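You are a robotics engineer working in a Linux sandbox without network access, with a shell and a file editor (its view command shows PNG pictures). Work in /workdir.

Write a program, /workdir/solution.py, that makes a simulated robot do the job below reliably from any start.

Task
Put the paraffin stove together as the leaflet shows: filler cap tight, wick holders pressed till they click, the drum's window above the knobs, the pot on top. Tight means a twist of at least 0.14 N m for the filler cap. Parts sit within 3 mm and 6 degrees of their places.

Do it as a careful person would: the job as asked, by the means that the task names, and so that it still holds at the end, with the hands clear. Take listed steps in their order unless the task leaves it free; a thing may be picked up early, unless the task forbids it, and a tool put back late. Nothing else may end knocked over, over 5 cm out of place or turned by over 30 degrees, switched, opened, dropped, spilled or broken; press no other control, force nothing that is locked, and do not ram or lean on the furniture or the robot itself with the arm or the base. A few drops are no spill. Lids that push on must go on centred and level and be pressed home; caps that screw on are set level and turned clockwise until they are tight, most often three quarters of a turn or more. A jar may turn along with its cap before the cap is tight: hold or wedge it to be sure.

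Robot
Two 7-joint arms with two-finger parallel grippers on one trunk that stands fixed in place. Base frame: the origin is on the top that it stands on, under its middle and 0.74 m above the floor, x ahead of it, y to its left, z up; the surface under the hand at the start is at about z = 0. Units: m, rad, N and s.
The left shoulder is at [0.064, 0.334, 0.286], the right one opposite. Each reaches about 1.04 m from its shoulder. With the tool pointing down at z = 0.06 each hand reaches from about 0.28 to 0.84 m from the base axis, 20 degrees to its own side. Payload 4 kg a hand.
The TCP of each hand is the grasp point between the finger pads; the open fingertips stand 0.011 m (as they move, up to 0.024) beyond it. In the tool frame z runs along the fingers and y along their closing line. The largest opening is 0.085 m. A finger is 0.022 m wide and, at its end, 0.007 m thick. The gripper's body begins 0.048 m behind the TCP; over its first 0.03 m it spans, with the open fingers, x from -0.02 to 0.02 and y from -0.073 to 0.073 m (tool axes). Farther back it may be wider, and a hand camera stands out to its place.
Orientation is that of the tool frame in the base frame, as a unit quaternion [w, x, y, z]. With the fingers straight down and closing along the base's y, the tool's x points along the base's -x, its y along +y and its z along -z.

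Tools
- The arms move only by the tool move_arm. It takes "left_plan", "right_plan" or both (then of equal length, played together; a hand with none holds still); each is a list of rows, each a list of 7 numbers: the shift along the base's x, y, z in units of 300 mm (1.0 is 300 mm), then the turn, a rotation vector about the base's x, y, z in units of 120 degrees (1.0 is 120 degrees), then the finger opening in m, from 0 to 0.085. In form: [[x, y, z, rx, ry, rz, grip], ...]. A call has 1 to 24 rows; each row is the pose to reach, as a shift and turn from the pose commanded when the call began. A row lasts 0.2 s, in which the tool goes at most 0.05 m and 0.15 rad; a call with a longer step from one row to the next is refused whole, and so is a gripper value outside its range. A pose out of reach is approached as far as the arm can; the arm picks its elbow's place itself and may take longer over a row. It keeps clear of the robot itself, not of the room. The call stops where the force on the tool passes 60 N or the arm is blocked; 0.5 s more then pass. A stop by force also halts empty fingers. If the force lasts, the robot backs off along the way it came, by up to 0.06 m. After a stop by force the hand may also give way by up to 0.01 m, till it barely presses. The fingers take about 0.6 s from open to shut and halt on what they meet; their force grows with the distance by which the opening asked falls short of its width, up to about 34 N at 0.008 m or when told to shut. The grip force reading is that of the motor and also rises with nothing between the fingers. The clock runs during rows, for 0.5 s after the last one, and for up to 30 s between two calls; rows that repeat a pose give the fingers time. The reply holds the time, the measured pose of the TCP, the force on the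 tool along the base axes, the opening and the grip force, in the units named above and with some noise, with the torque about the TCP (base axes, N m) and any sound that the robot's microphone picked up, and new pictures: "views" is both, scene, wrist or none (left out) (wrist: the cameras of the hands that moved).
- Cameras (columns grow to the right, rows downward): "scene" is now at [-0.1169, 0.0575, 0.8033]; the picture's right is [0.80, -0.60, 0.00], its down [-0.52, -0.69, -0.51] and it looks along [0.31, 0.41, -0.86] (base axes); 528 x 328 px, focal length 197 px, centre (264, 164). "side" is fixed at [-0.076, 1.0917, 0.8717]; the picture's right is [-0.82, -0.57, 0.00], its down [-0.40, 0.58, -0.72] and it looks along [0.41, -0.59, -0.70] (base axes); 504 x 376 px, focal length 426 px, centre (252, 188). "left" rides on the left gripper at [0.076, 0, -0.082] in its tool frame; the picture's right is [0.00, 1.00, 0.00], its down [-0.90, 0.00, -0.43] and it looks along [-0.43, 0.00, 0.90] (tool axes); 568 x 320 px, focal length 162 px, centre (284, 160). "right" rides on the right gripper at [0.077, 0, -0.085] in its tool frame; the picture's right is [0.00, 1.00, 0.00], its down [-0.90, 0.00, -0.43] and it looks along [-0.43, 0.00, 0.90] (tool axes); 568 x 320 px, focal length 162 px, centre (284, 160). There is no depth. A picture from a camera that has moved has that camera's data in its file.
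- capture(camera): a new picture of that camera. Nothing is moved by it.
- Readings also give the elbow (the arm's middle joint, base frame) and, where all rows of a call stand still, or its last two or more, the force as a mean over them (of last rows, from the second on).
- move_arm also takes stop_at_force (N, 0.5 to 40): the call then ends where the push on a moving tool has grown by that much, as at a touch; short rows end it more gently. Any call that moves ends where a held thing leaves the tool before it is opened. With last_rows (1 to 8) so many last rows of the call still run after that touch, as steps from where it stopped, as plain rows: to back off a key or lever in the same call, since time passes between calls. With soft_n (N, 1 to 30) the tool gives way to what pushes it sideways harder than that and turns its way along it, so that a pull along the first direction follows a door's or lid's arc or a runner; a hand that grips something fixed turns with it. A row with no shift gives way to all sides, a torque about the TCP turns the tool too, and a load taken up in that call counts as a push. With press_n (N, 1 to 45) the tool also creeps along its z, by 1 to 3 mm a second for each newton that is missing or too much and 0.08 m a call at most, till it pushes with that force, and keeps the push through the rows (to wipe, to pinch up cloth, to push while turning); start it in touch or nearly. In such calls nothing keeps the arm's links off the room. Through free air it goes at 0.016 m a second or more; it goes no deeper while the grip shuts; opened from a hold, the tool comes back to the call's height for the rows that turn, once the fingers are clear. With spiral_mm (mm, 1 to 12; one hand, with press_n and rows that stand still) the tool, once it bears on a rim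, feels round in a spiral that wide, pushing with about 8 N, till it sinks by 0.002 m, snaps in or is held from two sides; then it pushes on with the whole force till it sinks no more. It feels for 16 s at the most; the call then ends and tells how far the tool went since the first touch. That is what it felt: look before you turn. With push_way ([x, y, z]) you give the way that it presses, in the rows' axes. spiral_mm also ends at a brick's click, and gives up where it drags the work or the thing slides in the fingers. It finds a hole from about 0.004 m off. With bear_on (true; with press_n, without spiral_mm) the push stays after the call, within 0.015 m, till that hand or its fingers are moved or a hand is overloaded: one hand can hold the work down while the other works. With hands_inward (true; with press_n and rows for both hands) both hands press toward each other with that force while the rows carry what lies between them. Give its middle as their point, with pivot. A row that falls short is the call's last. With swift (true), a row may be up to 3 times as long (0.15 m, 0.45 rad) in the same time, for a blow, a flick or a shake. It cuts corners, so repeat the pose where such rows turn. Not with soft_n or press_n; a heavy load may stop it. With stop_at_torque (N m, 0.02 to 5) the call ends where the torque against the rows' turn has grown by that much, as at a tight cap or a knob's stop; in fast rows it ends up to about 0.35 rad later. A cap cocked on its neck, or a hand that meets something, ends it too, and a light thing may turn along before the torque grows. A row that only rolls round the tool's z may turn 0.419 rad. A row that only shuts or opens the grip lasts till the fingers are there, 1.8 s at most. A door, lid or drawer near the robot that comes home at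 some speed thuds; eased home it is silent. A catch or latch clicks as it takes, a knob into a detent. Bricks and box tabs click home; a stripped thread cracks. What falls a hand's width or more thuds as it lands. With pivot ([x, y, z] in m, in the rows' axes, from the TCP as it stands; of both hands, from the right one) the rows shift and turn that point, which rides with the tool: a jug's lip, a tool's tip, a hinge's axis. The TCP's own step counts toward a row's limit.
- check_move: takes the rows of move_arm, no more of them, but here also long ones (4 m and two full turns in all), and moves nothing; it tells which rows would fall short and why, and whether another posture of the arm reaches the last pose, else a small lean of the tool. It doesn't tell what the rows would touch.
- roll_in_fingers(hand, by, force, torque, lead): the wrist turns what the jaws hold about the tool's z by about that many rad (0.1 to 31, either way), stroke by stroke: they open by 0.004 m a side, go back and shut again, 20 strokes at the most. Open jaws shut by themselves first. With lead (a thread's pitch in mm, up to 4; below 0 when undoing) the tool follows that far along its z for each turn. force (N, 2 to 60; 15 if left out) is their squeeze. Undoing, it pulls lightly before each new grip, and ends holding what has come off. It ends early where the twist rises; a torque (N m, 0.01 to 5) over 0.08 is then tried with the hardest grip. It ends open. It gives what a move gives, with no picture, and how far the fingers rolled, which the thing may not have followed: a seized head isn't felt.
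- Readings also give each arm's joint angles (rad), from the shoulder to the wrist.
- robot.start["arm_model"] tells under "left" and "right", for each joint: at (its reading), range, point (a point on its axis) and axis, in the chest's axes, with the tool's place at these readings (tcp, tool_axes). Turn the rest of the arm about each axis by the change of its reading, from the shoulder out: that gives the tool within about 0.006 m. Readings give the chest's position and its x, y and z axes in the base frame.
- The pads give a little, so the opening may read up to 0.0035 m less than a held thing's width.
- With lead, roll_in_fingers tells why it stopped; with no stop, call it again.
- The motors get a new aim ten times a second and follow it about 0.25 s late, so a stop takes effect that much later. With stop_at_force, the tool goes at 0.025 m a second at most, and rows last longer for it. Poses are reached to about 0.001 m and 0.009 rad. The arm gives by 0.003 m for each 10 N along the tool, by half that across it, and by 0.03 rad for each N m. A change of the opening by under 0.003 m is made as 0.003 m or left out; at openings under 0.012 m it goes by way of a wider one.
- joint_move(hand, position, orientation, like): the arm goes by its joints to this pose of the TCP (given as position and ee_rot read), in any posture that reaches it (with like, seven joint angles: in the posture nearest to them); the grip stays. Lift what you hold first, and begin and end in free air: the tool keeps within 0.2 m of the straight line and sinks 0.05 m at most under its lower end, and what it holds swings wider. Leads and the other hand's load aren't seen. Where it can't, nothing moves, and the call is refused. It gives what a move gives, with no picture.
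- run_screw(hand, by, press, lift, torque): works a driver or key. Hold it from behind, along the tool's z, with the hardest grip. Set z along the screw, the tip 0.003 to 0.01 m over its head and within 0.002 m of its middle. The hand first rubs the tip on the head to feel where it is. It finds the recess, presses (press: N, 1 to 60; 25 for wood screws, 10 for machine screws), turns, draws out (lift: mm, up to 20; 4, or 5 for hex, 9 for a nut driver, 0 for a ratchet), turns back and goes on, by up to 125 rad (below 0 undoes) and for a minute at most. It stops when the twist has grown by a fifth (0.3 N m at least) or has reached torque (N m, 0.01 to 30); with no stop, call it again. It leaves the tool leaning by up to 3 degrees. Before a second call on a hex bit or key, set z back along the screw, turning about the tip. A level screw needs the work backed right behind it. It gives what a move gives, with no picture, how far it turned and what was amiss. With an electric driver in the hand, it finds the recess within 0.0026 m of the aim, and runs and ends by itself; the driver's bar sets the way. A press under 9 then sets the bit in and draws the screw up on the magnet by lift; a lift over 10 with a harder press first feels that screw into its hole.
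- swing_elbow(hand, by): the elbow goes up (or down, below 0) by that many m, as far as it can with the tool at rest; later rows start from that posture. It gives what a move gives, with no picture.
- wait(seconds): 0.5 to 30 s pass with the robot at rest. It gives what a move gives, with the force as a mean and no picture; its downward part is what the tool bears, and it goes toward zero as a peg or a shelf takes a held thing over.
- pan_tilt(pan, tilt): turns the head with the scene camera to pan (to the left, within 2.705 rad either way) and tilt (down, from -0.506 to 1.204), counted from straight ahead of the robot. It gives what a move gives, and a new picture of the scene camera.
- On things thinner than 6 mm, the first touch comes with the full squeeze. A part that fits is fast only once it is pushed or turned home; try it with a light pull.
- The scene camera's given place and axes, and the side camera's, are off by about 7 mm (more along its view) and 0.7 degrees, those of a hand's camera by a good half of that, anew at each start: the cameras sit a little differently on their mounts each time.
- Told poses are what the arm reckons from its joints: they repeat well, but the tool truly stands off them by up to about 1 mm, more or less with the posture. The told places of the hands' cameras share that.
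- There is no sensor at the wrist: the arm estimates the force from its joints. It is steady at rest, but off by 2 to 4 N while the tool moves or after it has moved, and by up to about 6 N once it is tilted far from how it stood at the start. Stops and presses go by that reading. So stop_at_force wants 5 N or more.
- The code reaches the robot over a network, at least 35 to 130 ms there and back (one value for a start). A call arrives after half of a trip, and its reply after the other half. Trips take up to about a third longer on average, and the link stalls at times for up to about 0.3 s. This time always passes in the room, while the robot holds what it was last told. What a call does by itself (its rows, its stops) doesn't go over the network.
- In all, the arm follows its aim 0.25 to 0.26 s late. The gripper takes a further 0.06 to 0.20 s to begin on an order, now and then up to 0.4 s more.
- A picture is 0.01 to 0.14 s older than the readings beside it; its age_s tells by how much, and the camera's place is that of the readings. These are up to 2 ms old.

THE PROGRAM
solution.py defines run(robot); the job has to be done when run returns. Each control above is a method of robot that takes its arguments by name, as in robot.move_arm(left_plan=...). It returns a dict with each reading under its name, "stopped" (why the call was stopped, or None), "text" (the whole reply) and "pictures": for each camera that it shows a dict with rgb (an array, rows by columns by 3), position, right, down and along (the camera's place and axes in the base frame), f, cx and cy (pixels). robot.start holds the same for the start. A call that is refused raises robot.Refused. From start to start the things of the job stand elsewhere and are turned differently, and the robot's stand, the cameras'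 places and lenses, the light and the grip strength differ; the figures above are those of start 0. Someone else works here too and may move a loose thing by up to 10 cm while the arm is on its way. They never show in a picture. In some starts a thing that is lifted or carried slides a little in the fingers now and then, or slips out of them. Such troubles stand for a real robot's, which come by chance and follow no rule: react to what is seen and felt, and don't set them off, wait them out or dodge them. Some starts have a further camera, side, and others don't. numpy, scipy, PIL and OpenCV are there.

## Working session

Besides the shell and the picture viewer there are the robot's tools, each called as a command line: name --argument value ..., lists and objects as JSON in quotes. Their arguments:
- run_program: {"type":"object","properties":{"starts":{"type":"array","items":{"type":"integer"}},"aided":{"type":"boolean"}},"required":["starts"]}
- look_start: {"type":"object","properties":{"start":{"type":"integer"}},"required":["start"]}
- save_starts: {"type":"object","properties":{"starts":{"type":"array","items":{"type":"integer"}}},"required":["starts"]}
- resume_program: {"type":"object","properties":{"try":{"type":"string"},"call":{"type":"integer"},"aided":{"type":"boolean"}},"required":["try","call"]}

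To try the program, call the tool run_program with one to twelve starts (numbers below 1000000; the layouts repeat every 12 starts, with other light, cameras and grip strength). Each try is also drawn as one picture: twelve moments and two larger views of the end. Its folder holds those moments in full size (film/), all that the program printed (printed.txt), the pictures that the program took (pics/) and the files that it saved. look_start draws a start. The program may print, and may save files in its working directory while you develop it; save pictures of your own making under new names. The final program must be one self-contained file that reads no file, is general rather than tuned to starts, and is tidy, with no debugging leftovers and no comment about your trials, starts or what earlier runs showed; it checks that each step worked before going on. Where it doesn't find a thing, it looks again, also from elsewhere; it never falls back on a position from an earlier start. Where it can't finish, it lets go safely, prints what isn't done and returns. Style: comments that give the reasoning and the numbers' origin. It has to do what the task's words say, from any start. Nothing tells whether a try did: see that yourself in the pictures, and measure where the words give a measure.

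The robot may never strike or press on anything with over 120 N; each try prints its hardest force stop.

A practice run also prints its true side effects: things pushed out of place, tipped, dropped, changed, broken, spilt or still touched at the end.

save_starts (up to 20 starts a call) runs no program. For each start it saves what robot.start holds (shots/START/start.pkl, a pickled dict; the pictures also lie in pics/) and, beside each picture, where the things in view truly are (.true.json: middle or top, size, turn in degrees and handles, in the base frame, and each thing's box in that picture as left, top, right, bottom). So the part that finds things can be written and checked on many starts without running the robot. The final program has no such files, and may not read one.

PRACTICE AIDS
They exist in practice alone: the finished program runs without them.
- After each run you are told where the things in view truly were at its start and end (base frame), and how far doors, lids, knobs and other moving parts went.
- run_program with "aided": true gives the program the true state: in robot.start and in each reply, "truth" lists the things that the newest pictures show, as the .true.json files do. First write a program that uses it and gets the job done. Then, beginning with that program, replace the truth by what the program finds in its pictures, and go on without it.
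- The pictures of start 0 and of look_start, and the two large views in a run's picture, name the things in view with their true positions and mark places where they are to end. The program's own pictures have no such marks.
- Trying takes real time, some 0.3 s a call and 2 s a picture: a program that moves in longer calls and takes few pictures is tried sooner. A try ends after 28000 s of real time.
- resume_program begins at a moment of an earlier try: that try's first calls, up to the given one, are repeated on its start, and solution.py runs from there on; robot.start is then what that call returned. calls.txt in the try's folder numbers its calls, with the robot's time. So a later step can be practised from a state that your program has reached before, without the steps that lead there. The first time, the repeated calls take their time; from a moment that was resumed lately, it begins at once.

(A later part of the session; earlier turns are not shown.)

```bash
cd /workdir && wc -l src/*.py solution.py && cat src/b_arm.py
```

```text
   691 src/a_vision.py
   356 src/b_arm.py
   605 src/c_job.py
    62 src/d_dev.py
  1714 solution.py
  3428 total


# ---------------------------------------------------------------- arms

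UPPER_ARM, FOREARM, HAND = 0.421, 0.3145, 0.3095      # from robot.start["arm_model"]
OPEN = 0.085
HOVER = 0.065       # so far over its grasp the fingers are clear of any part
YAWS = rad(np.arange(0, 360, 10))


def facing(yaw, lean):
    """The tool pointing down, camera toward -x, leant about its closing line, then turned.

    A lean below zero lifts the camera over what the fingers hold.
    """
    return upright((0, 0, 0), yaw) @ pose(turn=(0, np.pi - lean, 0))


def raised(T, height):
    T = np.array(T)
    T[..., 2, 3] += height
    return T


def turned_by(axes, *angles):
    """Rotation matrices for arrays of angles about the moving axes."""
    return Rotation.from_euler(axes, np.reshape(angles, (len(axes), -1)).T).as_matrix().reshape(np.shape(angles[0]) + (3, 3))


def eased(length):
    """Shares of a way of so many full rows, with a soft start and end so that a load is not jerked."""
    n = int(np.ceil(length))
    steps = np.array([0.35, 0.7] + [1.0] * (n - 2) + [0.7, 0.35] if length > 0.6 else [1.0])
    return np.cumsum(steps) / steps.sum()


def line(a, b, step=0.04):
    """Poses on the straight way from a to b, within a row's limits of 0.05 m and 0.15 rad."""
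    shift, turn = b[:3, 3] - a[:3, 3], turn_of(b @ inv(a))
    return [pose(a[:3, 3] + t * shift, t * turn) @ pose(turn=turn_of(a))
            for t in eased(max(norm(shift) / step, norm(turn) / 0.12))]


def hand_points(gap):
    """Points over the fingers, the palm, the camera and the wrist, in the tool frame."""
    camera = [((0.035, -0.03, -0.125), (0.105, 0.03, -0.066))]
    points = []
    for low, high in np.vstack([finger_boxes(gap), camera]):
        box = grid(*[np.linspace(a, b, 2 + int((b - a) / 0.018)) for a, b in zip(low, high)])
        points.append(box[((box == low) | (box == high))[:, :2].any(1) | (box[:, 2] == high[2])])
    ring = 0.047 * radial(np.arange(10) * np.pi / 5)
    return np.vstack(points + [ring - z * UP for z in np.linspace(0.13, HAND + 0.04, 7)])


def body_points(thing):
    """Points round a thing's foot, middle and top, in its own frame."""
    ring = thing.shape.radius * radial(np.arange(16) * np.pi / 8)
    return np.vstack([k * ring + z * thing.shape.height * UP for k, z in ((0.5, 0), (1, 0), (1, 0.5), (1, 1))])


class Hand:
    """One arm: its readings, its camera's mount, a model of its reach and its moves."""

    def __init__(self, robot, name):
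        start = robot.start
        self.robot, self.name = robot, name
        self.side = 1 if name == "right" else -1
        self.mirror = np.where(np.arange(7) % 2, 1, self.side)      # the left arm's odd joints count the other way
        self.shoulder = np.add(start["arm_model"][name]["point"][1], start["chest position"])
        self.read(start)
        self.mount = inv(self.pose) @ told_pose(start["pictures"][name])
        self.calibrated = False
        self.order, self.held = OPEN, None      # the opening last asked for; the thing in the fingers
        # It waits out to its own side, over everything on the table.
        azimuth = -self.side * rad(60)
        self.parking = pose(self.shoulder * [1, 1, 0] + 0.45 * radial(azimuth) + 0.36 * UP) @ facing(azimuth + np.pi, 0)

    def read(self, reply):
        w, x, y, z = reply[self.name + "_ee_rot"]
        self.pose = pose(reply[self.name + "_position"], Rotation.from_quat([x, y, z, w]).as_rotvec())
        self.gap, self.torque = reply[self.name + "_finger_gap"], reply[self.name + "_ft_torque"][2]
        self.joints, self.elbow = np.array(reply[self.name + "_joint angles"]), reply[self.name + "_elbow"]
        self.reply = reply

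    def call(self, tool, **arguments):
        try:
            return getattr(self.robot, tool)(**arguments)
        except self.robot.Refused as refusal:
            raise Trouble(f"{tool} was refused: {refusal}") from refusal

    def view(self):
        return View(self.call("capture", camera=self.name)["pictures"][self.name], self)

    def posture(self, T):
        """The elbow, the wrist and the joint angles for tool poses, with the elbow as high as it goes."""
        wrist = T[..., :3, 3] - HAND * T[..., :3, 2]
        v = wrist - self.shoulder
        reach, azimuth = norm(v, axis=-1), np.arctan2(v[..., 1], v[..., 0])
        stoop = np.arccos(v[..., 2] / reach) - np.arccos(
            np.clip((UPPER_ARM ** 2 + reach ** 2 - FOREARM ** 2) / (2 * UPPER_ARM * reach), -1, 1))
        upper = UPPER_ARM * turned_by("ZY", azimuth, stoop)[..., 2]
        dip = np.arctan2(((v - upper) * radial(azimuth)).sum(-1), (v - upper)[..., 2])
        R = np.swapaxes(turned_by("ZY", azimuth, dip), -1, -2) @ T[..., :3, :3]     # the tool on the forearm
        roll, twist = np.arctan2(R[..., 1, 2], R[..., 0, 2]), np.arctan2(R[..., 2, 1], R[..., 2, 0])
        joints = [azimuth, stoop, 0 * stoop, (dip - stoop) % (2 * np.pi), -roll, np.arccos(np.clip(R[..., 2, 2], -1, 1)), twist]
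        return self.shoulder + upper, wrist, np.stack(joints, -1) * self.mirror

    def forward(self, joints):
        """The tool poses for joint angles of that posture."""
        azimuth, stoop, _, flex, roll, bend, twist = (joints * self.mirror).T
        upper, forearm = turned_by("ZY", azimuth, stoop), turned_by("ZY", azimuth, stoop + flex)
        T = np.tile(np.eye(4), (len(joints), 1, 1))
        T[:, :3, :3] = forearm @ turned_by("ZYZ", -roll, bend, np.pi - twist)
        T[:, :3, 3] = self.shoulder + UPPER_ARM * upper[..., 2] + FOREARM * forearm[..., 2] + HAND * T[:, :3, 2]
        return T

    def sweep(self, a, b, hump):
        """Rows from pose a to b at an even rate in all joints, which keeps within their limits; the middle may be raised."""
        ends = self.posture(np.array([a, b]))[2]
        ends[0, 6] = self.side * self.twist() + wrap(ends[0, 6] - self.side * self.twist())

        def poses(t):
            return raised(self.forward(ends[0] + t[:, None] * (ends[1] - ends[0])), hump * np.sin(np.pi * t))

        t = np.linspace(0, 1, 41)
        fine = poses(t)
        turns = Rotation.from_matrix((fine[1:] @ inv(fine[:-1]))[:, :3, :3]).magnitude()
        rows = np.r_[0, np.cumsum(np.maximum(norm(np.diff(fine[:, :3, 3], axis=0), axis=1) / 0.04, turns / 0.12))]
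        return poses(np.interp(eased(rows[-1]) * rows[-1], rows, t))

    def twist(self, T=None):
        """The wrist's twist, 0 with the camera outward, for tool poses; or now, as the last joint stands."""
        if T is not None:
            return self.side * self.posture(T)[2][..., 6]
        joint = self.side * self.joints[6]
        return joint + wrap(self.twist(self.pose) - joint)

    def strain(self, T):
        """How near tool poses come to the arm's limits: 0 at ease, about 9 at the last usable pose.

        The wrist can be 0.244 to 0.735 m from the shoulder, bend by 2.04 and twist by 3.05 rad.
        If it gets straight, or bends far to the side, it may flip over.
        """
        _, wrist, joints = self.posture(T)
        reach, (roll, bend, twist) = norm(wrist - self.shoulder, axis=-1), joints[..., 4:].T
        excess = [(reach - 0.69) / 0.01, (0.285 - reach) / 0.01, (bend - 1.65) / 0.1, (0.3 - bend) / 0.08,
                  (np.abs(roll) - 1.0) / 0.17, (np.abs(twist) - 2.0) / 0.25]
        return (np.maximum(excess, 0) ** 2).sum(0) + 0.05 * twist ** 2

    def raise_elbow(self):
        """Rows let the elbow drift aside; near the shoulder that would wind the first joint up to its end."""
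        if self.posture(self.pose)[0][2] - self.elbow[2] > 0.005:
            before = self.joints  #DEV
            self.read(self.call("swing_elbow", hand=self.name, by=0.4))
            log("swing", np.round(before, 1), np.round(self.joints, 1), np.round(self.posture(self.pose)[2], 1), quiet=True)  #DEV

    def wound_up(self):
        """Whether the joints are so far off the planned posture that they will not come back by themselves."""
        return np.abs(wrap(self.joints - self.posture(self.pose)[2])).max() > 1.4

    def unwind(self):
        """Rises, and goes by the joints to the planned posture at the parking place, or just higher up."""
        log("UNWIND", np.round(self.joints, 1), np.round(self.posture(self.pose)[2], 1))  #DEV
        self.rise(np.clip(0.4 - self.pose[2, 3], 0, 0.25))
        for goal in (self.parking, raised(self.pose, 0.05)):
            x, y, z, w = Rotation.from_matrix(goal[:3, :3]).as_quat()
            if self.wound_up() and self.pose[2, 3] > 0.2:       # the tool may sink by 0.05 m on that way
                with suppress(Trouble):
                    self.read(self.call("joint_move", hand=self.name, position=goal[:3, 3].tolist(),
                                        orientation=[w, x, y, z], like=self.posture(goal)[2].tolist()))
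        log("  now", np.round(self.joints, 1), np.round(self.posture(self.pose)[2], 1))  #DEV

    def rows(self, poses):
        return [[*((T[:3, 3] - self.pose[:3, 3]) / 0.3).tolist(),
                 *(turn_of(T @ inv(self.pose)) / rad(120)).tolist(), float(self.order)] for T in poses]

    def reaches(self, T):
        reply = self.call("check_move", **{self.name + "_plan": self.rows([T])})
        return self.name + " hand would fall short" not in reply

    def move(self, poses, gap=None, rest=1, **options):
        """Goes through the poses; returns why it was stopped, if it was.  Notices a lost load."""
        self.order = self.order if gap is None else gap
        poses = list(poses)
        while poses:
            turns = np.cumsum([norm(turn_of(b @ inv(a))) for a, b in zip([self.pose] + poses, poses)])
            n = max(1, min(24 - rest, int(np.sum(turns < 2.2))))      # in longer turns the elbow drifts too far
            chunk, poses = poses[:n], poses[n:]
            self.read(self.call("move_arm", **{self.name + "_plan": self.rows(chunk + chunk[-1:] * rest)}, **options))
            log_move(self, chunk[-1], options)  #DEV
            if self.held and self.gap < 0.5 * GRIPS[self.held.kind].width:
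                part, self.held = self.held, None
                part.attach(None)
                part.pose = upright(part.place * [1, 1, 0], yaw_of(part.pose))
                raise Trouble(f"the {part.kind} slipped out of the fingers")
            if self.reply["stopped"] or poses and norm(self.pose[:3, 3] - chunk[-1][:3, 3]) > 0.008:
                return self.reply["stopped"] or "the arm fell short"
            if poses:
                self.raise_elbow()
        return None

    def grip(self, gap):
        self.move([self.pose], gap, rest=0)

    def rise(self, height=HOVER, step=0.04):
        self.move(line(self.pose, raised(self.pose, height), step))

    def shift(self, goal):
        """Goes straight to a pose.  A second go takes out what friction, or a press before, left over."""
        self.move(line(self.pose, goal))
        if 0.0007 < norm(self.pose[:3, 3] - goal[:3, 3]) < 0.02:
            self.move([goal])
        if norm(self.pose[:3, 3] - goal[:3, 3]) > 0.008:
            raise Trouble(f"the {self.name} hand did not get where it was sent")

    def lower(self, goal):
        """Goes gently toward a pose till it touches; returns the height left.

        The force reading wanders by up to 6 N in motion, so a touch is 12 N.
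        """
        self.move(line(self.pose, goal, 0.005), stop_at_force=12)
        return self.pose[2, 3] - goal[2, 3]


# ---------------------------------------------------------------- planning

class Room:
    """The things, what else stands on the table, and what poses and ways cost among them."""

    CELL, CORNER, SIZE = 0.01, np.array([-0.5, -1.2, 0.0]), (181, 241, 41)
    TALLEST = 0.30      # what is not seen to be free counts as a little taller than the leaflet

    def __init__(self, hands):
        self.hands, self.things, self.failures = hands, [], []
        self.heights = np.full(self.SIZE[:2], self.TALLEST)
        self.cells = grid(*map(np.arange, self.SIZE[:2]), [0]).reshape(*self.SIZE[:2], 3) * self.CELL + self.CORNER
        self.carve([])

    def carve(self, views):
        """Lowers the height map wherever a picture shows table or tray behind it."""
        for view in views:
            ground = np.maximum(view.colour("table"), view.colour("tray"))
            ground = cv2.morphologyEx(ground, cv2.MORPH_CLOSE, np.ones((3, 3)))
            # Small patches are drawings on the leaflet; the erosion allows for the camera's error.
            _, labels, stats, _ = cv2.connectedComponentsWithStats(cv2.erode(ground, np.ones((5, 5))).astype(np.uint8))
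            ground = ((labels > 0) & (stats[labels, cv2.CC_STAT_AREA] > 2500)).astype(np.float32)
            for z in np.arange(0, self.TALLEST, 0.02):
                free = sample(ground, view.project(self.cells + z * UP)) > 0.5
                self.heights[free] = np.minimum(self.heights[free], z)
        for thing in self.things:       # these have their own models, and will move
            if thing.parent is None:
                at_foot = apply(inv(thing.pose), self.cells + (thing.place[2] + 0.004) * UP)
                self.heights[(thing.shape.distance(at_foot) < 0.05) | (norm(at_foot, axis=-1) < 0.07)] = 0
        solid = np.arange(self.SIZE[2]) * self.CELL < self.heights[..., None] - 0.015
        self.gaps = distance_transform_edt(~solid).astype(np.float32) * self.CELL - self.CELL

    def posts(self, hand, parked):
        """The robot's own parts that this hand must keep off, as (end, end, radius)."""
        posts = [(np.zeros(3), 0.9 * UP, 0.04)]
        for h in self.hands:
            posts.append((h.shoulder * [1, 1, 0], h.shoulder, 0.055))
            if h is not hand:
                T = h.parking if parked else h.pose
                elbow, wrist = h.posture(T)[:2]
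                posts += [(h.shoulder, elbow, 0.06), (elbow, wrist, 0.08), (wrist, T[:3, 3], 0.12)]
        return posts

    def clearance(self, hand, poses, own, skip=None, parked=True):
        """For each tool pose, the least distance of its points `own` from anything but `skip`."""
        points = np.einsum("nij,pj->npi", poses[:, :3, :3], own) + poses[:, None, :3, 3]
        index = np.clip(np.round((points - self.CORNER) / self.CELL).astype(int), 0, np.array(self.SIZE) - 1)
        gaps = np.minimum(self.gaps[index[..., 0], index[..., 1], index[..., 2]], points[..., 2] - 0.002)
        for thing in self.things:
            if thing is not skip and not isinstance(thing.parent, Hand):
                local = apply(inv(thing.pose), points)
                near = norm(local - thing.shape.height / 2 * UP, axis=-1) < thing.shape.radius + 0.08
                gaps[near] = np.minimum(gaps[near], thing.shape.distance(local[near]))
        elbow, wrist = hand.posture(poses)[:2]
        forearm = elbow[:, None] + np.linspace(0, 1, 5)[:, None] * (wrist - elbow)[:, None]
        least = gaps.min(1)
        for a, b, radius in self.posts(hand, parked):
            for some, girth in ((points[:, ::2], 0.0), (forearm, 0.045)):
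                t = np.clip((some - a) @ (b - a) / ((b - a) @ (b - a)), 0, 1)
                least = np.minimum(least, norm(some - a - t[..., None] * (b - a), axis=-1).min(1) - radius - girth)
        return least

    def cost(self, hand, poses, gap, lift=0.0, want=0.012, skip=None):
        """What tool poses cost that are reached from `lift` above; over about 12 they are no good."""
        flat = poses.reshape(-1, 4, 4)
        cost = np.maximum(hand.strain(flat), hand.strain(raised(flat, lift)))
        for name, T in self.failures:       # what failed is tried again only for want of anything else
            alike = (norm(flat[:, :2, 3] - T[:2, 3], axis=1) < 0.03) & (norm(flat - T, axis=(1, 2)) < 0.5)
            cost += 4 * alike * (name == hand.name)
        usable = cost < 25
        if usable.any():
            gaps = np.min([self.clearance(hand, raised(flat[usable], z), hand_points(gap), skip) for z in {0, lift}], 0)
            cost[usable] += (3.5 * np.maximum(1 - gaps / want, 0)) ** 2 + 30 * (gaps < 0)
        return np.where(usable, cost, cost + 100).reshape(poses.shape[:-2])

    def route(self, hand, goal, gap):
        """Poses to the goal: up, across and down, as low as is safe."""
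        start, own = hand.pose, hand_points(gap)
        if hand.held:
            own = np.vstack([own, apply(hand.held.local, body_points(hand.held))])
        ends, best = np.array([start, goal]), None
        # Where the hand stands close to something already, it only must not get closer.
        needed = min(0.003, self.clearance(hand, ends[:1], own, parked=False)[0] - 0.002)
        for cruise in (0, 0.15, 0.175, 0.20, 0.24, 0.28, 0.32, 0.36, 0.41):
            first, last = (raised(T, max(cruise - T[2, 3], 0)) for T in ends)
            climb = first[2, 3] - start[2, 3] + last[2, 3] - goal[2, 3]
            for hump in (0, 0.05, 0.12):
                cost = 6 * climb + 14 * hump
                if cruise and not climb or best and best[0] < cost:
                    continue
                poses = np.vstack([[first], hand.sweep(first, last, hump)[:-1], [last]])
                cost += max(hand.strain(poses).max() - hand.strain(ends).max(), 0)
                least = self.clearance(hand, poses, own, parked=False).min()
                cost += (3.5 * max(1 - least / 0.03, 0)) ** 2 + 50 * (least < needed)
                # A long way had better pass over drum and pot (0.116 m), wherever someone may have put them.
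                lowest = (poses[:, 2, :3] @ own.T + poses[:, 2, 3:]).min()
                cost += 2 * (norm((start - goal)[:2, 3]) > 0.12 and lowest < 0.125)
                if best is None or cost < best[0]:
                    legs = [line(a, b) if norm(a - b) > 1e-6 else [] for a, b in ((start, first), (last, goal))]
                    best = cost, legs[0] + list(poses[1:]) + legs[1]
                    info = cruise, hump, round(float(least), 3), round(float(hand.strain(poses).max()), 1), len(best[1])  #DEV
        log("route", hand.name, round(float(best[0]), 1), info, quiet=best[0] < 4)  #DEV
        if best[0] > 50:
            self.failures.append((hand.name, goal))
            raise Trouble(f"there is no free way for the {hand.name} hand")
        return best[1]

    def go(self, hand, goal, gap=None):
        """Takes the hand to a pose in free air, and leaves the arm in the planned posture."""
        hand.raise_elbow()
        for _ in range(2):
            if hand.wound_up():
                hand.unwind()
            stopped = hand.move(self.route(hand, goal, gap or hand.gap), gap)
            hand.raise_elbow()
            if not hand.wound_up():
                break
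        if stopped or norm(hand.pose[:3, 3] - goal[:3, 3]) > 0.01 or norm(turn_of(hand.pose @ inv(goal))) > 0.08:
            self.failures.append((hand.name, goal))
            raise Trouble(f"the {hand.name} hand did not get where it was sent ({stopped or 'it fell short'})")

    def lookout(self, hand, target, distance, way=-UP, twist=None):
        """The cost and the tool pose from which the camera best sees a target along a way."""
        poses = np.array([facing(yaw, lean) for lean in rad(np.arange(-50, 41, 10)) for yaw in YAWS])
        # The target is to lie 19 degrees above the picture's middle, clear of the fingers.
        ray = poses[:, :3, :3] @ hand.mount[:3, :3] @ [0, -0.33, 0.944]
        poses[:, :3, 3] = target - distance * ray - poses[:, :3, :3] @ hand.mount[:3, 3]
        cost = self.cost(hand, poses, OPEN, want=0.035)
        cost += 100 * (cost > 8) + (np.arccos(np.clip(ray @ way, -1, 1)) / 0.3) ** 2
        turned = hand.twist(poses) - (hand.twist() if twist is None else twist)
        cost += (0.1 if twist is None else 1.0) * turned ** 2
        return cost.min(), poses[cost.argmin()]
```

```bash
cd /workdir && sed -n 1,420p src/c_job.py
```

```text
# ---------------------------------------------------------------- the job

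class Grip:
    """How a part is taken and seated.

    The grasp point lies `height` over its foot, `aside` of its axis and `lead` beyond the TCP.
    The fingers read `width` on it and come with `opening`.  Its foot meets what it goes on
    at the height `entry` over the table, and is home at `seat`.
    """

    def __init__(self, height, lead, width, opening, entry, seat, aside=0.0):
        self.height, self.lead, self.width, self.opening = height, lead, width, opening
        self.entry, self.seat, self.aside = entry, seat, aside

    def poses(self, leans):
        """Tool poses in the part's frame, by (side and lean, yaw), and each row's lean."""
        rows = [(side, lean) for side in {self.aside, -self.aside} for lean in rad(leans)]
        return np.array([[pose(self.height * UP) @ facing(yaw, lean) @ pose((0, side, -self.lead)) for yaw in YAWS]
                         for side, lean in rows]), np.array(rows)[:, 1]


GRIPS = {
    "wick holder": Grip(0.022, 0.011, 0.031, 0.055, 0.078, 0.050),
    "filler cap": Grip(0.013, 0.0175, 0.0324, 0.054, 0.072, 0.067),     # it then screws down by 0.005
    "flame cap": Grip(0.040, 0.006, 0.0404, 0.064, 0.086, 0.055),
    "drum": Grip(0.095, 0.010, 0.004, 0.030, 0.0605, 0.050, aside=0.068),       # pinched by its wall
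    "grate": Grip(0.014, 0.0125, 0.053, 0.072, 0.160, 0.151),       # the fingers wedge between its spokes
    "pot": Grip(0.084, 0.010, 0.053, 0.085, 0.173, 0.173),
}
SPINS = np.array([upright((0, 0, 0), yaw) for yaw in YAWS])
LEANS = [0, -10, -20, -30, -40, 10, 20]
PITCH, THREAD = 0.002 / (2 * np.pi), rad(890)      # the filler cap sinks so far per rad, and for so long
STEPS = ([("wick holder", tube) for tube in TUBES] + [("filler cap", NECK)] + [("flame cap", tube) for tube in TUBES]
         + [(kind, np.zeros(3)) for kind in ("drum", "grate", "pot")])
ONLY = None  #DEV


class Job:
    def __init__(self, robot):
        self.robot = robot
        self.hands = [Hand(robot, name) for name in ("left", "right")]
        self.room = Room(self.hands)
        self.things = self.room.things
        self.tank, self.hand, self.done, self.overviews = None, None, [], []
        self.trays, self.missing = [], [Thing(kind, np.eye(4)) for kind, _ in STEPS]
        self.source = None      # where the part last taken from a tray stood
        self.screwed = 0.0      # how far the filler cap has been turned
        self.window_seen = False

    # ------------------------------------------------ looking

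    def park(self, hand):
        if norm(hand.pose[:3, 3] - hand.parking[:3, 3]) > 0.02:
            self.room.go(hand, hand.parking, OPEN)

    def use(self, hand):
        if self.hand not in (None, hand):
            self.park(self.hand)
        self.hand = hand
        if not hand.calibrated:
            self.calibrate(hand)

    def look(self, target, distance, **wishes):
        """A view of the target from the working hand, by the best pose that the arm gets to."""
        for _ in range(3):
            cost, T = self.room.lookout(self.hand, target, distance, **wishes)
            log("look", np.round(target, 3), distance, round(float(cost), 1), quiet=cost < 6)  #DEV
            if cost > 100:
                break
            try:
                self.room.go(self.hand, T, OPEN)
                return self.hand.view()
            except Trouble:
                self.room.failures += 3 * [(self.hand.name, T)]
        raise Trouble("the hand can't get to where it would see")

    def head_view(self, pan):
        return View(self.hands[0].call("pan_tilt", pan=float(pan), tilt=1.0)["pictures"]["scene"])

    def calibrate(self, hand):
        """Finds how the camera really sits on the hand; it is told only to about 0.01 m.

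        The tank stands still while the hand turns and sinks over it, so only one
        mount makes all views agree.  If they can't agree, the tank was moved.
        """
        tank, told = self.tank, hand.mount
        marks = np.vstack([0.06 * radial(rad([0, 90, 180, 270])), NECK, [[0, 0, 0.03]]]) + 0.05 * UP
        marks[-1, 2] = top = max(t.place[2] + t.shape.height for t in riders(tank, self.things))
        seen, blind = [], 0

        def misses(x):
            hand.mount, tank.pose = told @ pose(x[:3], x[3:6]), upright((x[6], x[7], 0), x[8])
            return np.hstack([(v.project(apply(tank.pose, marks)) - pixels).ravel() for v, pixels in seen] + [30 * x[:6]])

        for distance, twist in [(0.30, 0.0), (0.28, 1.7), (0.17, 1.7), (0.17, -1.7), (0.28, -1.7)] * 3:
            view = self.look(apply(tank.pose, np.array([0.025, 0, top - 0.02])), distance, twist=twist)
            if not find(tank, self.things, [view], tank.place, 0.2, sink=0.01):
                log("calibrate: tank not found"); show(view, [tank], self.things, "nocal")  #DEV
                blind += 1
                if blind > 2 + 2 * len(seen):
                    break
                continue
            fit(tank, self.things, [view], [0.004, 0.004, 0.01, 0.02, 0.02, 0.02])
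            seen.append((view, view.project(apply(tank.pose, marks))))
            while True:
                result = least_squares(misses, np.r_[np.zeros(6), tank.place[:2], yaw_of(tank.pose)])
                log("calibrate", len(seen), np.round(np.abs(result.fun).max(), 2), np.round(result.x, 4), quiet=np.abs(result.fun).max() < 1)  #DEV
                if np.abs(misses(result.x)).max() < 2.5 or len(seen) == 1:
                    break
                seen.pop(0)
            self.room.carve([view])
            if len(seen) == 5:
                views = [v for v, _ in seen]
                fit(tank, self.things, views, [0.004, 0.004, 0, 0, 0, 0.02], hand)
                log("mount", np.round(hand.mount[:3, 3], 4), round(support([tank], self.things, views), 2))  #DEV
                hand.calibrated = True
                self.overviews += views
                return
        hand.mount = told
        raise Trouble("the tank does not show clearly, or does not stand still")

    def look_round(self, near=None, wanted=None):
        """Looks for the missing parts till all, or the wanted one, are found.

        It looks on the trays, then at and round a place, then round the tank.
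        """
        places = sorted(self.trays, key=lambda tray: 0 if near is None else norm(tray - near))
        if near is not None:
            places += [near, *(near + 0.2 * radial(rad([0, 120, 240, 60, 180, 300])))]
        for place in places + list(apply(self.tank.pose, 0.35 * radial(rad([0, 180, 60, 120, 240, 300])))):
            if not self.missing or wanted in self.things:
                return
            try:
                views = [self.look(place, 0.3, twist=twist) for twist in (-0.9, 0.9)]
            except Trouble:
                continue
            absent = set()
            # Wide parts first: a small model may fit a piece of a larger part, but not the other way round.
            for part in sorted(self.missing, key=lambda part: -part.shape.radius):
                if part.kind not in absent and find(part, self.things + [part], views, place, 0.27):
                    self.missing.remove(part)
                    self.things.append(part)
                    log("found", part.kind, np.round(part.place, 3), round(support([part], self.things, views), 2), truth_error(part), quiet=truth_size(part) < 3)  #DEV
                else:
                    absent.add(part.kind)
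            self.room.carve(views)

    def find_tank(self):
        """Looks for teal with the head, and at each such patch with a hand; returns the pictures."""
        views = [View(p, next((h for h in self.hands if h.name == name), None))
                 for name, p in self.robot.start["pictures"].items()]
        self.room.carve(views)
        for pans in ((-0.7, 0.7), (1.5, 0.5, -0.5, -1.5)):
            for hand in self.hands:
                self.park(hand)
            views += [self.head_view(pan) for pan in pans]
            self.room.carve(views)
            for place in colour_peaks("teal", 0.05, 0.18, views, 3):
                self.tank = Thing("tank", upright(place * [1, 1, 0]))
                self.things[:] = [self.tank]
                try:
                    self.use(min(self.hands, key=lambda h: self.room.lookout(h, place, 0.3)[0] + norm(h.shoulder - place)))
                    return views + self.overviews
                except Trouble as trouble:
                    print(f"At a teal patch: {trouble}.")
            self.things.clear()
            views = []
        raise Trouble("the tank was not found")

    def survey(self):
        """Finds the tank, the trays round it and the parts."""
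        views = self.find_tank()
        self.trays = [spot for spot in colour_peaks("tray", 0.0, 0.28, views, 4) if norm(spot - self.tank.place) < 0.7]
        log("trays", np.round(self.trays, 2)[:, :2].tolist())  #DEV
        self.look_round()
        show_map(self)  #DEV

    def track(self, thing, view):
        """Measures a standing thing anew, and whatever else the view shows to have been moved."""
        before = thing.pose  #DEV
        seen = follow(thing, self.things, [view])
        log("track" if seen else "LOST", thing.kind, np.round(thing.place, 3), "moved", np.round(1000 * (thing.place - before[:3, 3])[:2], 1), round(support(riders(thing, self.things), self.things, [view]), 2), truth_error(thing), quiet=seen and norm(thing.place - before[:3, 3]) < 0.002)  #DEV
        show(view, [t for t in self.things if t is thing or t.parent is not None], self.things, thing.kind if seen else "lost")  #DEV
        for other in self.things:
            top = apply(other.pose, other.shape.height * UP + 0.02 * radial(rad([0, 120, 240])))
            if (other is not thing and other.parent is None and norm(view.eye - other.place) < 0.3
                    and view.shows(top, self.things).all() and not plausible(other, self.things, [view], 0.3)):
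                before = other.pose
                if not (follow(other, self.things, [view]) and plausible(other, self.things, [view], 0.6)):
                    other.pose = before
                log("  other", other.kind, np.round(1000 * (other.place - before[:3, 3])[:2], 1), truth_error(other), quiet=norm(other.pose - before) < 1e-6)  #DEV
        return seen

    def seek(self, thing):
        """Looks for a thing that is not where it was."""
        place = thing.place * [1, 1, 0]
        if thing is not self.tank:
            smaller = [t for t in self.things if t.parent is None and t.shape.radius < thing.shape.radius < 0.03]
            for doubted in ([thing], smaller):      # it may have been taken for a smaller part
                self.missing += [t for t in self.things if t in doubted]
                self.things[:] = [t for t in self.things if t not in doubted]
                self.look_round(place, thing)
                if thing in self.things:
                    return
        else:
            for offset in [np.zeros(3), *(0.15 * radial(rad([0, 120, 240])))]:
                with suppress(Trouble):
                    if find(thing, self.things, [self.look(place + offset + 0.05 * UP, 0.3)], place, 0.2):
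                        return
        raise Trouble(f"the {thing.kind} was not found")

    def find_window(self, drum, side):
        """Looks round the drum from a side on till its window shows, and shows squarely enough.

        One view finds the window within about 50 degrees.  Where the arm can't get round, the window
        is supposed in the unseen part of the wall; it is looked at again on the stove.
        """
        views, sides, best = [], list(side + rad([0, 65, -65, 130, -130, 180])), 0
        while sides and len(views) < 9 and best < 0.45:
            side = sides.pop(0)
            target, way = drum.place + 0.07 * radial(side) + 0.06 * UP, unit(-radial(side) - 0.7 * UP)
            if views and self.room.lookout(self.hand, target, 0.17, way)[0] > 20:
                continue
            views.append(self.look(target, 0.17, way=way))
            if not self.track(drum.parent or drum, views[-1]):
                self.seek(drum.parent or drum)
                sides.insert(0, side)
                continue
            kept = drum.pose
            found = read_window(drum, self.things, views[-1:])
            window = yaw_of(drum.pose) - np.pi / 2
            square = found * radial(window) @ unit(views[-1].eye - drum.place - 0.07 * radial(window) - 0.05 * UP)
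            if square > best:
                sides, best = sides if best else list(window + rad([30, -30, 0])), square
            elif best:
                drum.pose = kept
            else:
                read_window(drum, self.things, views)
            show(views[-1], [drum], self.things, "window"); log("window", found, round(float(square), 2), round(np.degrees(yaw_of(drum.pose)), 1), truth_error(drum))  #DEV
        self.window_seen = best > 0

    # ------------------------------------------------ taking

    def seat(self, kind, where):
        """The pose in which a part is home, centred on what it goes over."""
        local = pose(where + GRIPS[kind].seat * UP)
        under = {"flame cap": "wick holder", "grate": "drum", "pot": "grate"}.get(kind)
        for rider in self.done:
            if rider.kind == under and norm(rider.local[:2, 3] - where[:2]) < 0.01:
                # Nothing centres the pot: it goes midway between the grate's middle and the tank's.
                local[:2, 3] = rider.local[:2, 3] / (2 if kind == "pot" else 1)
        return self.tank.pose @ local

    def plan(self, part, seat):
        """The cheapest (cost, hand, tool pose in the part's frame) to take a part and put it on its seat."""
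        grip, period = GRIPS[part.kind], PERIOD.get(part.kind, rad(10))
        grasps, leans = grip.poses(LEANS)
        barred = 1e3 * (np.abs(wrap(YAWS[:, None] - YAWS, period)) > 0.01)      # the turn that the part may get
        if part.kind == "grate":
            barred += 1e3 * (np.abs(wrap(YAWS, period)) > 0.01)
        options = []
        for hand in self.hands:
            take, put = part.pose @ grasps, seat @ grasps
            cost = (self.room.cost(hand, take, grip.opening, HOVER)[:, :, None]
                    + self.room.cost(hand, put, grip.width + 0.012, HOVER + 0.02, skip=part)[:, None, :]
                    + 0.15 * np.abs(hand.twist(take)[:, :, None] - hand.twist(put)[:, None, :])
                    + (leans[:, None, None] / rad(18)) ** 2 + barred + 1.5 * (hand is not self.hand))
            row, yaw, _ = np.unravel_index(cost.argmin(), cost.shape)
            options.append((cost.min(), hand, grasps[row, yaw]))
            log("  plan", part.kind, hand.name, round(float(cost.min()), 1), "lean", round(np.degrees(leans[row])), "twist", np.round([hand.twist(take[row, yaw]), hand.twist(put[row, _])], 1), quiet=True)  #DEV
        return min(options, key=lambda option: option[0])

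    def approach(self, part, planner):
        """Brings open fingers round the part in stages, seeing at each that it still stands there.

        The planner gives (cost, hand, tool pose in the part's frame, ...); its last choice is returned.
        """
        grip, choice, stage = GRIPS[part.kind], None, 0
        for _ in range(16):
            if choice is None:
                choice = planner()
                cost, hand, grasp = choice[:3]
                log("plan", part.kind, hand.name, round(float(cost), 1), "lean", round(np.degrees(np.arccos(-grasp[2, 2]))), quiet=cost < 6)  #DEV
                if cost > 45:
                    raise Trouble(f"neither hand can get at the {part.kind}")
                self.use(hand)
                self.room.go(hand, raised(part.pose @ grasp, HOVER), grip.opening)
                stage, free = 0, hand.reaches(part.pose @ grasp)
            elif stage < 2:
                hand.shift(raised(part.pose @ grasp, (HOVER, 0.036)[stage]))
            else:
                free = hand.lower(part.pose @ grasp) < 0.003
            base = part.parent or part      # what is fixed to the tank is measured with it
            before, kept = part.pose, base.pose
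            seen = self.track(base, hand.view())
            moved = norm(part.place - before[:3, 3])
            if seen and free and stage == 2 and moved < 0.004:
                base.pose = kept        # measured from above it is surer than from between the fingers
                return choice
            crowded = self.room.cost(hand, part.pose @ grasp, grip.opening, HOVER) > cost + 12
            if seen and free and not crowded and moved < (0.0025 if stage else 0.005):
                stage += 1
                continue
            if stage:
                hand.rise(before[2, 3] + grasp[2, 3] + HOVER - hand.pose[2, 3])
            if not seen:
                self.seek(base)
            elif not free and moved < 0.004:
                self.room.failures.append((hand.name, before @ grasp))
            if part.kind == "drum" and (moved > 0.012 or not seen):
                self.find_window(part, yaw_of(part.pose) - np.pi / 2)
            if moved > 0.01 or crowded or not (seen and free):
                choice = None
            stage = 0
        raise Trouble(f"the fingers could not be brought round the {part.kind}")

    def shut_on(self, part):
        """Shuts the fingers, and backs off unless they read the part's width."""
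        hand, grip = self.hand, GRIPS[part.kind]
        hand.grip(0.0)
        # Leaning fingers wedge between the grate's spokes farther out.
        if abs(hand.gap - grip.width) > (0.012 if part.kind == "grate" else min(0.004, grip.width / 2)):
            gap = hand.gap
            self.room.failures.append((hand.name, hand.pose))
            hand.grip(grip.opening)
            hand.rise()
            raise Trouble(f"the fingers shut to {gap:.4f} m, which is not the {part.kind}'s width")

    def take(self, part, where):
        if part.kind == "drum" and part.place[2] < 2 * TRAY_FLOOR:
            self.use(self.plan(part, self.seat(part.kind, where))[1])
            away = self.hand.shoulder - part.place
            self.find_window(part, np.arctan2(away[1], away[0]))
        _, hand, grasp = self.approach(part, lambda: self.plan(part, self.seat(part.kind, where)))
        self.shut_on(part)
        if part.place[2] < 2 * TRAY_FLOOR:
            self.source = part.pose
        part.attach(hand)
        part.local[1, 3] = inv(grasp)[1, 3]     # the fingers have centred it between them
        if part.kind == "grate":                # and set the grate square to themselves
            part.local = inv(GRIPS[part.kind].poses([0])[0][0, 0])
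        hand.held = part
        hand.rise(step=0.025)

    # ------------------------------------------------ seating

    def aim(self, part, where):
        """Carries the held part to just over its seat; returns the tool pose at which it is home."""
        hand, grip = self.hand, GRIPS[part.kind]
        top = max(t.place[2] + t.shape.height for t in riders(self.tank, self.things))
        high = (grip.entry + 0.04 if part.kind == "filler cap" else top + 0.03) - grip.seat
        low = grip.entry + 0.006 - grip.seat
        turns = SPINS[::round(PERIOD.get(part.kind, YAWS[1]) / YAWS[1])]
        turn, height = None, high
        for _ in range(10):
            goals = self.seat(part.kind, where) @ turns @ inv(part.local)
            if turn is None:
                cost = (self.room.cost(hand, goals, grip.width + 0.012, high)
                        + 0.15 * np.abs(hand.twist(goals) - hand.twist()))
                turn = cost.argmin()
                log("put", round(float(cost.min()), 1), "twist", round(float(hand.twist(goals[turn])), 1), quiet=cost.min() < 6)  #DEV
                if cost.min() > 30:
                    raise Trouble(f"the {part.kind} can't be seated as it is held")
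                self.room.go(hand, raised(goals[turn], high))
            elif height == low and hand.lower(raised(goals[turn], low)) > 0.003:
                self.put_back()
                raise Trouble(f"the {part.kind} met something above its seat")
            else:
                hand.shift(raised(goals[turn], height))
            view = hand.view()
            kept = part.local  #DEV
            follow_held(part, self.things, view, hand.pose @ pose(grip.lead * UP))
            log("hold", [round(float(s), 2) for s, _ in DEV["options"]], np.round(1000 * (part.local - kept)[:3, 3], 1), np.round(np.degrees(turn_of(part.local @ inv(kept))), 1), truth_error(part), truth_local(part), quiet=norm(part.local - kept) < 0.04 and norm((part.local - kept)[:3, 3]) < 0.002 and truth_size(part) < 2)  #DEV
            if support([part], self.things, [view]) < (0.3 if part.shape.radius < 0.0205 else 0.45):    # brass shows less
                self.put_back()
                raise Trouble(f"the {part.kind} has come askew in the fingers")
            if not self.track(self.tank, view):
                hand.shift(raised(goals[turn], high + 0.08))
                if not self.track(self.tank, hand.view()):
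                    raise Trouble("the tank is not where it was")
                turn, height = None, high
                continue
            goal = self.seat(part.kind, where) @ turns[turn] @ inv(part.local)
            change = norm(apply(goal, part.local[:3, 3]) - apply(goals[turn], part.local[:3, 3]))
            if change > 0.004:      # something moved: rise, and wait till it stands still
                if height == low:
                    hand.rise(high - low)
                turn, height = (None if change > 0.015 else turn), high
            elif height == high:
                height = low
                if not hand.reaches(goal):
                    self.room.failures.append((hand.name, goal))
                    turn, height = None, high
            else:
                if norm((goal - hand.pose)[:2, 3]) > 0.0006:
                    hand.shift(raised(goal, low))
                return goal
        raise Trouble(f"the {part.kind} could not be brought over its seat")

    def click_home(self):
        """Presses a held wick holder, harder each time, till it clicks; that takes a little over 20 N."""
        hand = self.hand
        for force in (28, 34, 42):
            hand.move([hand.pose], rest=14, press_n=force, push_way=[0, 0, -1])
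            clicked = "snap" in str(hand.reply.get("heard"))
            if clicked:
                break
        hand.move([hand.pose], rest=4, press_n=4, push_way=[0, 0, -1])     # eases off, so that the arm won't spring
        return clicked

    def put(self, part, where, feel):
        """Seats the held part and lets go; with `feel` it feels round for the way in if it meets a rim."""
        hand, grip = self.hand, GRIPS[part.kind]
        goal = self.aim(part, where)
        # A holder is in once it is 4 mm down its tube; the rest go all the way by themselves.
        allowed = grip.entry - grip.seat - 0.004 if part.kind == "wick holder" else 0.003
        left = hand.lower(raised(goal, -0.008)) - 0.008
        if left > allowed:
```

```bash
cd /workdir && sed -n 420,900p src/c_job.py
```

```text
        if left > allowed:
            left = hand.lower(raised(goal, -0.008)) - 0.008
        if left > allowed and feel and part.kind != "pot":
            hand.move([hand.pose], press_n=12, push_way=[0, 0, -1], spiral_mm=4)
            left = hand.pose[2, 3] - goal[2, 3]
        log("down", part.kind, "left %.1f" % (1000 * left), "off", np.round(1000 * (hand.pose - goal)[:2, 3], 1), quiet=(0.006 < left < 0.012 if part.kind == "wick holder" else abs(left) < 0.0015))  #DEV
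        clicked = part.kind != "wick holder" or left <= allowed and self.click_home()
        if left > allowed or not clicked:
            hand.rise(grip.entry - grip.seat + 0.02)
            raise Trouble(f"the {part.kind} did not go home")
        self.let_go()
        part.pose = upright([*part.place[:2], grip.seat], yaw_of(part.pose))
        part.attach(self.tank)

    def let_go(self):
        hand = self.hand
        part, hand.held = hand.held, None
        part.attach(None)
        hand.grip(min(GRIPS[part.kind].width + 0.016, OPEN))
        hand.rise()

    def put_back(self):
        """Sets the held part down where it was taken from; if the hand can't get there, where it is.

        It may hang lower than is thought, so it is carried high.
        """
        hand, part, high = self.hand, self.hand.held, 2 * HOVER
        hand.rise()
        goals = self.source @ SPINS @ inv(part.local)
        cost = self.room.cost(hand, goals, GRIPS[part.kind].opening, high)
        with suppress(Trouble):
            self.room.go(hand, raised(goals[(cost + 0.15 * np.abs(hand.twist(goals) - hand.twist())).argmin()], high))
        if hand.held:
            hand.lower(raised(hand.pose, -part.place[2] - 0.008))
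            self.let_go()
            part.pose = upright([*part.place[:2], self.source[2, 3]], yaw_of(part.pose))

    def fault(self, part, where, view):
        """Measures a part on the stove; tells what is amiss unless it is within 3 mm and 4 degrees.

        The camera looks aslant, so a part that sits too high shows as standing aside.
        """
        self.track(self.tank, view)
        kept = part.local
        fit(part, self.things, [view], [0.002, 0.002, 0, 0, 0, 0.02 * (part.kind in PERIOD)])
        off = inv(self.seat(part.kind, where)) @ part.pose
        turned = abs(wrap(yaw_of(off), PERIOD[part.kind])) if part.kind in PERIOD else 0
        log("inspect", part.kind, np.round(1000 * off[:2, 3], 1), "turn %.1f" % np.degrees(turned), round(support([part], self.things, [view]), 2), truth_error(part), quiet=norm(off[:2, 3]) < 0.0018 and turned < 0.035 and truth_size(part) < 1.5)  #DEV
        show(view, riders(self.tank, self.things), self.things, "inspect")  #DEV
        if not plausible(part, self.things, [view], 0.35):
            part.local = kept
            return f"the {part.kind} is not seen on its seat"
        if norm(off[:2, 3]) > 0.003 or turned > rad(4):
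            return f"the {part.kind} sits {1000 * norm(off[:2, 3]):.1f} mm and {np.degrees(turned):.0f} degrees off"
        return None

    def inspect(self, part, where):
        """Checks a seated part, in doubt by a second look; one that is amiss is left to be taken again."""
        if part.kind == "drum":
            kept, known = part.local, self.window_seen
            self.find_window(part, yaw_of(self.tank.pose) - np.pi / 2)
            if known and not self.window_seen:      # bare wall all round bears out what was seen before
                part.local = kept
        fault = (self.fault(part, where, self.hand.view())
                 and self.fault(part, where, self.look(part.place + part.shape.height * UP, 0.15)))
        if fault and part.kind == "wick holder":    # it has clicked, so it is home and must not be pulled at
            part.local = pose(where + GRIPS[part.kind].seat * UP)
        elif fault:
            part.attach(None)
            raise Trouble(fault)

    def plan_stroke(self, cap):
        """The hand, its pose in the cap's frame and the clockwise turn of the best screwing stroke."""
        grasps, leans = GRIPS[cap.kind].poses(LEANS)
        options = []
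        for hand in self.hands:
            cost = self.room.cost(hand, cap.pose @ grasps, 0.048, HOVER)
            for steps in (3, 6, 9, 12):
                worst = np.max([np.roll(cost, k, axis=1) for k in range(steps + 1)], axis=0)
                total = worst + (leans[:, None] / rad(15)) ** 2 + 24 / steps + 1.5 * (hand is not self.hand)
                row, yaw = np.unravel_index(total.argmin(), total.shape)
                options.append((total.min(), hand, grasps[row, yaw], steps * YAWS[1]))
        return min(options, key=lambda option: option[0])

    def stroke(self, cap, grasp, sweep, **options):
        """Grips the filler cap, turns it clockwise, lets go and turns back.

        Returns whether the turn was stopped, and the twist that the cap bore at its end:
        the reading at rest less that with open fingers, which is mostly good to 0.1 N m.
        """
        hand, axis = self.hand, cap.pose
        hand.shift(axis @ grasp)
        self.shut_on(cap)
        stopped = hand.move([axis @ upright(-PITCH * a * UP, -a) @ grasp for a in sweep * eased(sweep / 0.12)], **options)
        angle, holding = -yaw_of(hand.pose @ inv(axis @ grasp)), hand.torque
        hand.grip(0.048)
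        borne = holding - hand.torque
        self.screwed += angle
        cap.local = upright(NECK + (GRIPS[cap.kind].seat - PITCH * min(self.screwed, THREAD)) * UP)
        hand.move([axis @ upright((0, 0, 0), -a) @ grasp for a in angle * (1 - eased(angle / 0.12))])
        log("  turn", round(np.degrees(angle)), round(np.degrees(self.screwed)), bool(stopped), holding, round(borne, 2), truth_yaw(cap), truth_error(self.tank), quiet=not stopped and borne < 0.1)  #DEV
        return stopped, borne

    def tighten(self, cap):
        """Screws the filler cap down till its thread is run in and it is measured to bear 0.2 N m.

        Long strokes end at a rise of the torque, but that reading wanders while the arm moves.
        So the proof is a short twist that is held; past about 0.4 N m the pads just slip.
        """
        cap.local = upright(NECK + cap.local[2, 3] * UP)
        _, hand, grasp, sweep = self.approach(cap, lambda: self.plan_stroke(cap))
        probe, jams = False, 0
        while self.screwed < THREAD + rad(400) and jams < 4:
            if probe:
                borne = self.stroke(cap, grasp, rad(20))[1]
                if borne >= 0.2 and self.screwed > THREAD + rad(10):
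                    hand.rise()
                    return
                jams += borne >= 0.2
                probe = borne >= 0.1
            else:
                probe = self.stroke(cap, grasp, sweep, stop_at_torque=0.3)[0]
            probe = probe or self.screwed > THREAD - rad(10)
            before = cap.place
            if not self.track(self.tank, hand.view()) or norm(cap.place - before) > 0.004:
                hand.rise()
                raise Trouble("the tank has moved")
        hand.rise()
        raise Trouble("the filler cap " + ("jams" if jams else "does not get tight"))

    # ------------------------------------------------ the whole

    def mount(self, kind, where):
        free = [t for t in self.things if t.kind == kind and t not in self.done]
        if free:
            part = min(free, key=lambda t: self.plan(t, self.seat(kind, where))[0])
        else:
            part = next(t for t in self.missing if t.kind == kind)
            part.pose = self.tank.pose
            self.seek(part)
        for attempt in range(6):
            try:
                if attempt and attempt % 2 == 0 and self.hand.held:     # a new hold may do better
                    self.put_back()
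                if part.parent is None:
                    if attempt and part.place[2] < 2 * TRAY_FLOOR:
                        self.seek(part)
                    self.take(part, where)
                if part.parent is self.hand:
                    self.put(part, where, feel=attempt > 0)
                if kind != "filler cap" or not self.screwed:
                    self.inspect(part, where)
                if kind == "filler cap":
                    self.tighten(part)
                self.done.append(part)
                self.room.failures.clear()
                return
            except Trouble as trouble:
                print(f"Trying again: {trouble}.")
                show(self.hand.view(), [part], self.things, "trouble"); log("TROUBLE", trouble, truth_error(part))  #DEV
        raise Trouble(f"the {kind} could not be put in place")

    def leave(self):
        """Sets down what is still held, and takes the hands clear."""
        for hand in self.hands:
            try:
                if hand.held:
                    self.put_back()
                self.park(hand)
            except Trouble as trouble:
                print(f"While taking the {hand.name} hand away: {trouble}.")


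def run(robot):
    robot = Spy(robot)  #DEV
    job = Job(robot)
    try:
        job.survey()
        for kind, where in STEPS:
            if ONLY and kind not in ONLY: continue  #DEV
            job.mount(kind, where)
        print("The stove is together.")
    except Trouble as trouble:
        print(f"Stopped: {trouble}. Not done:", ", ".join(kind for kind, _ in STEPS[len(job.done):]))
    job.leave()
    dev_end(job)  #DEV
```

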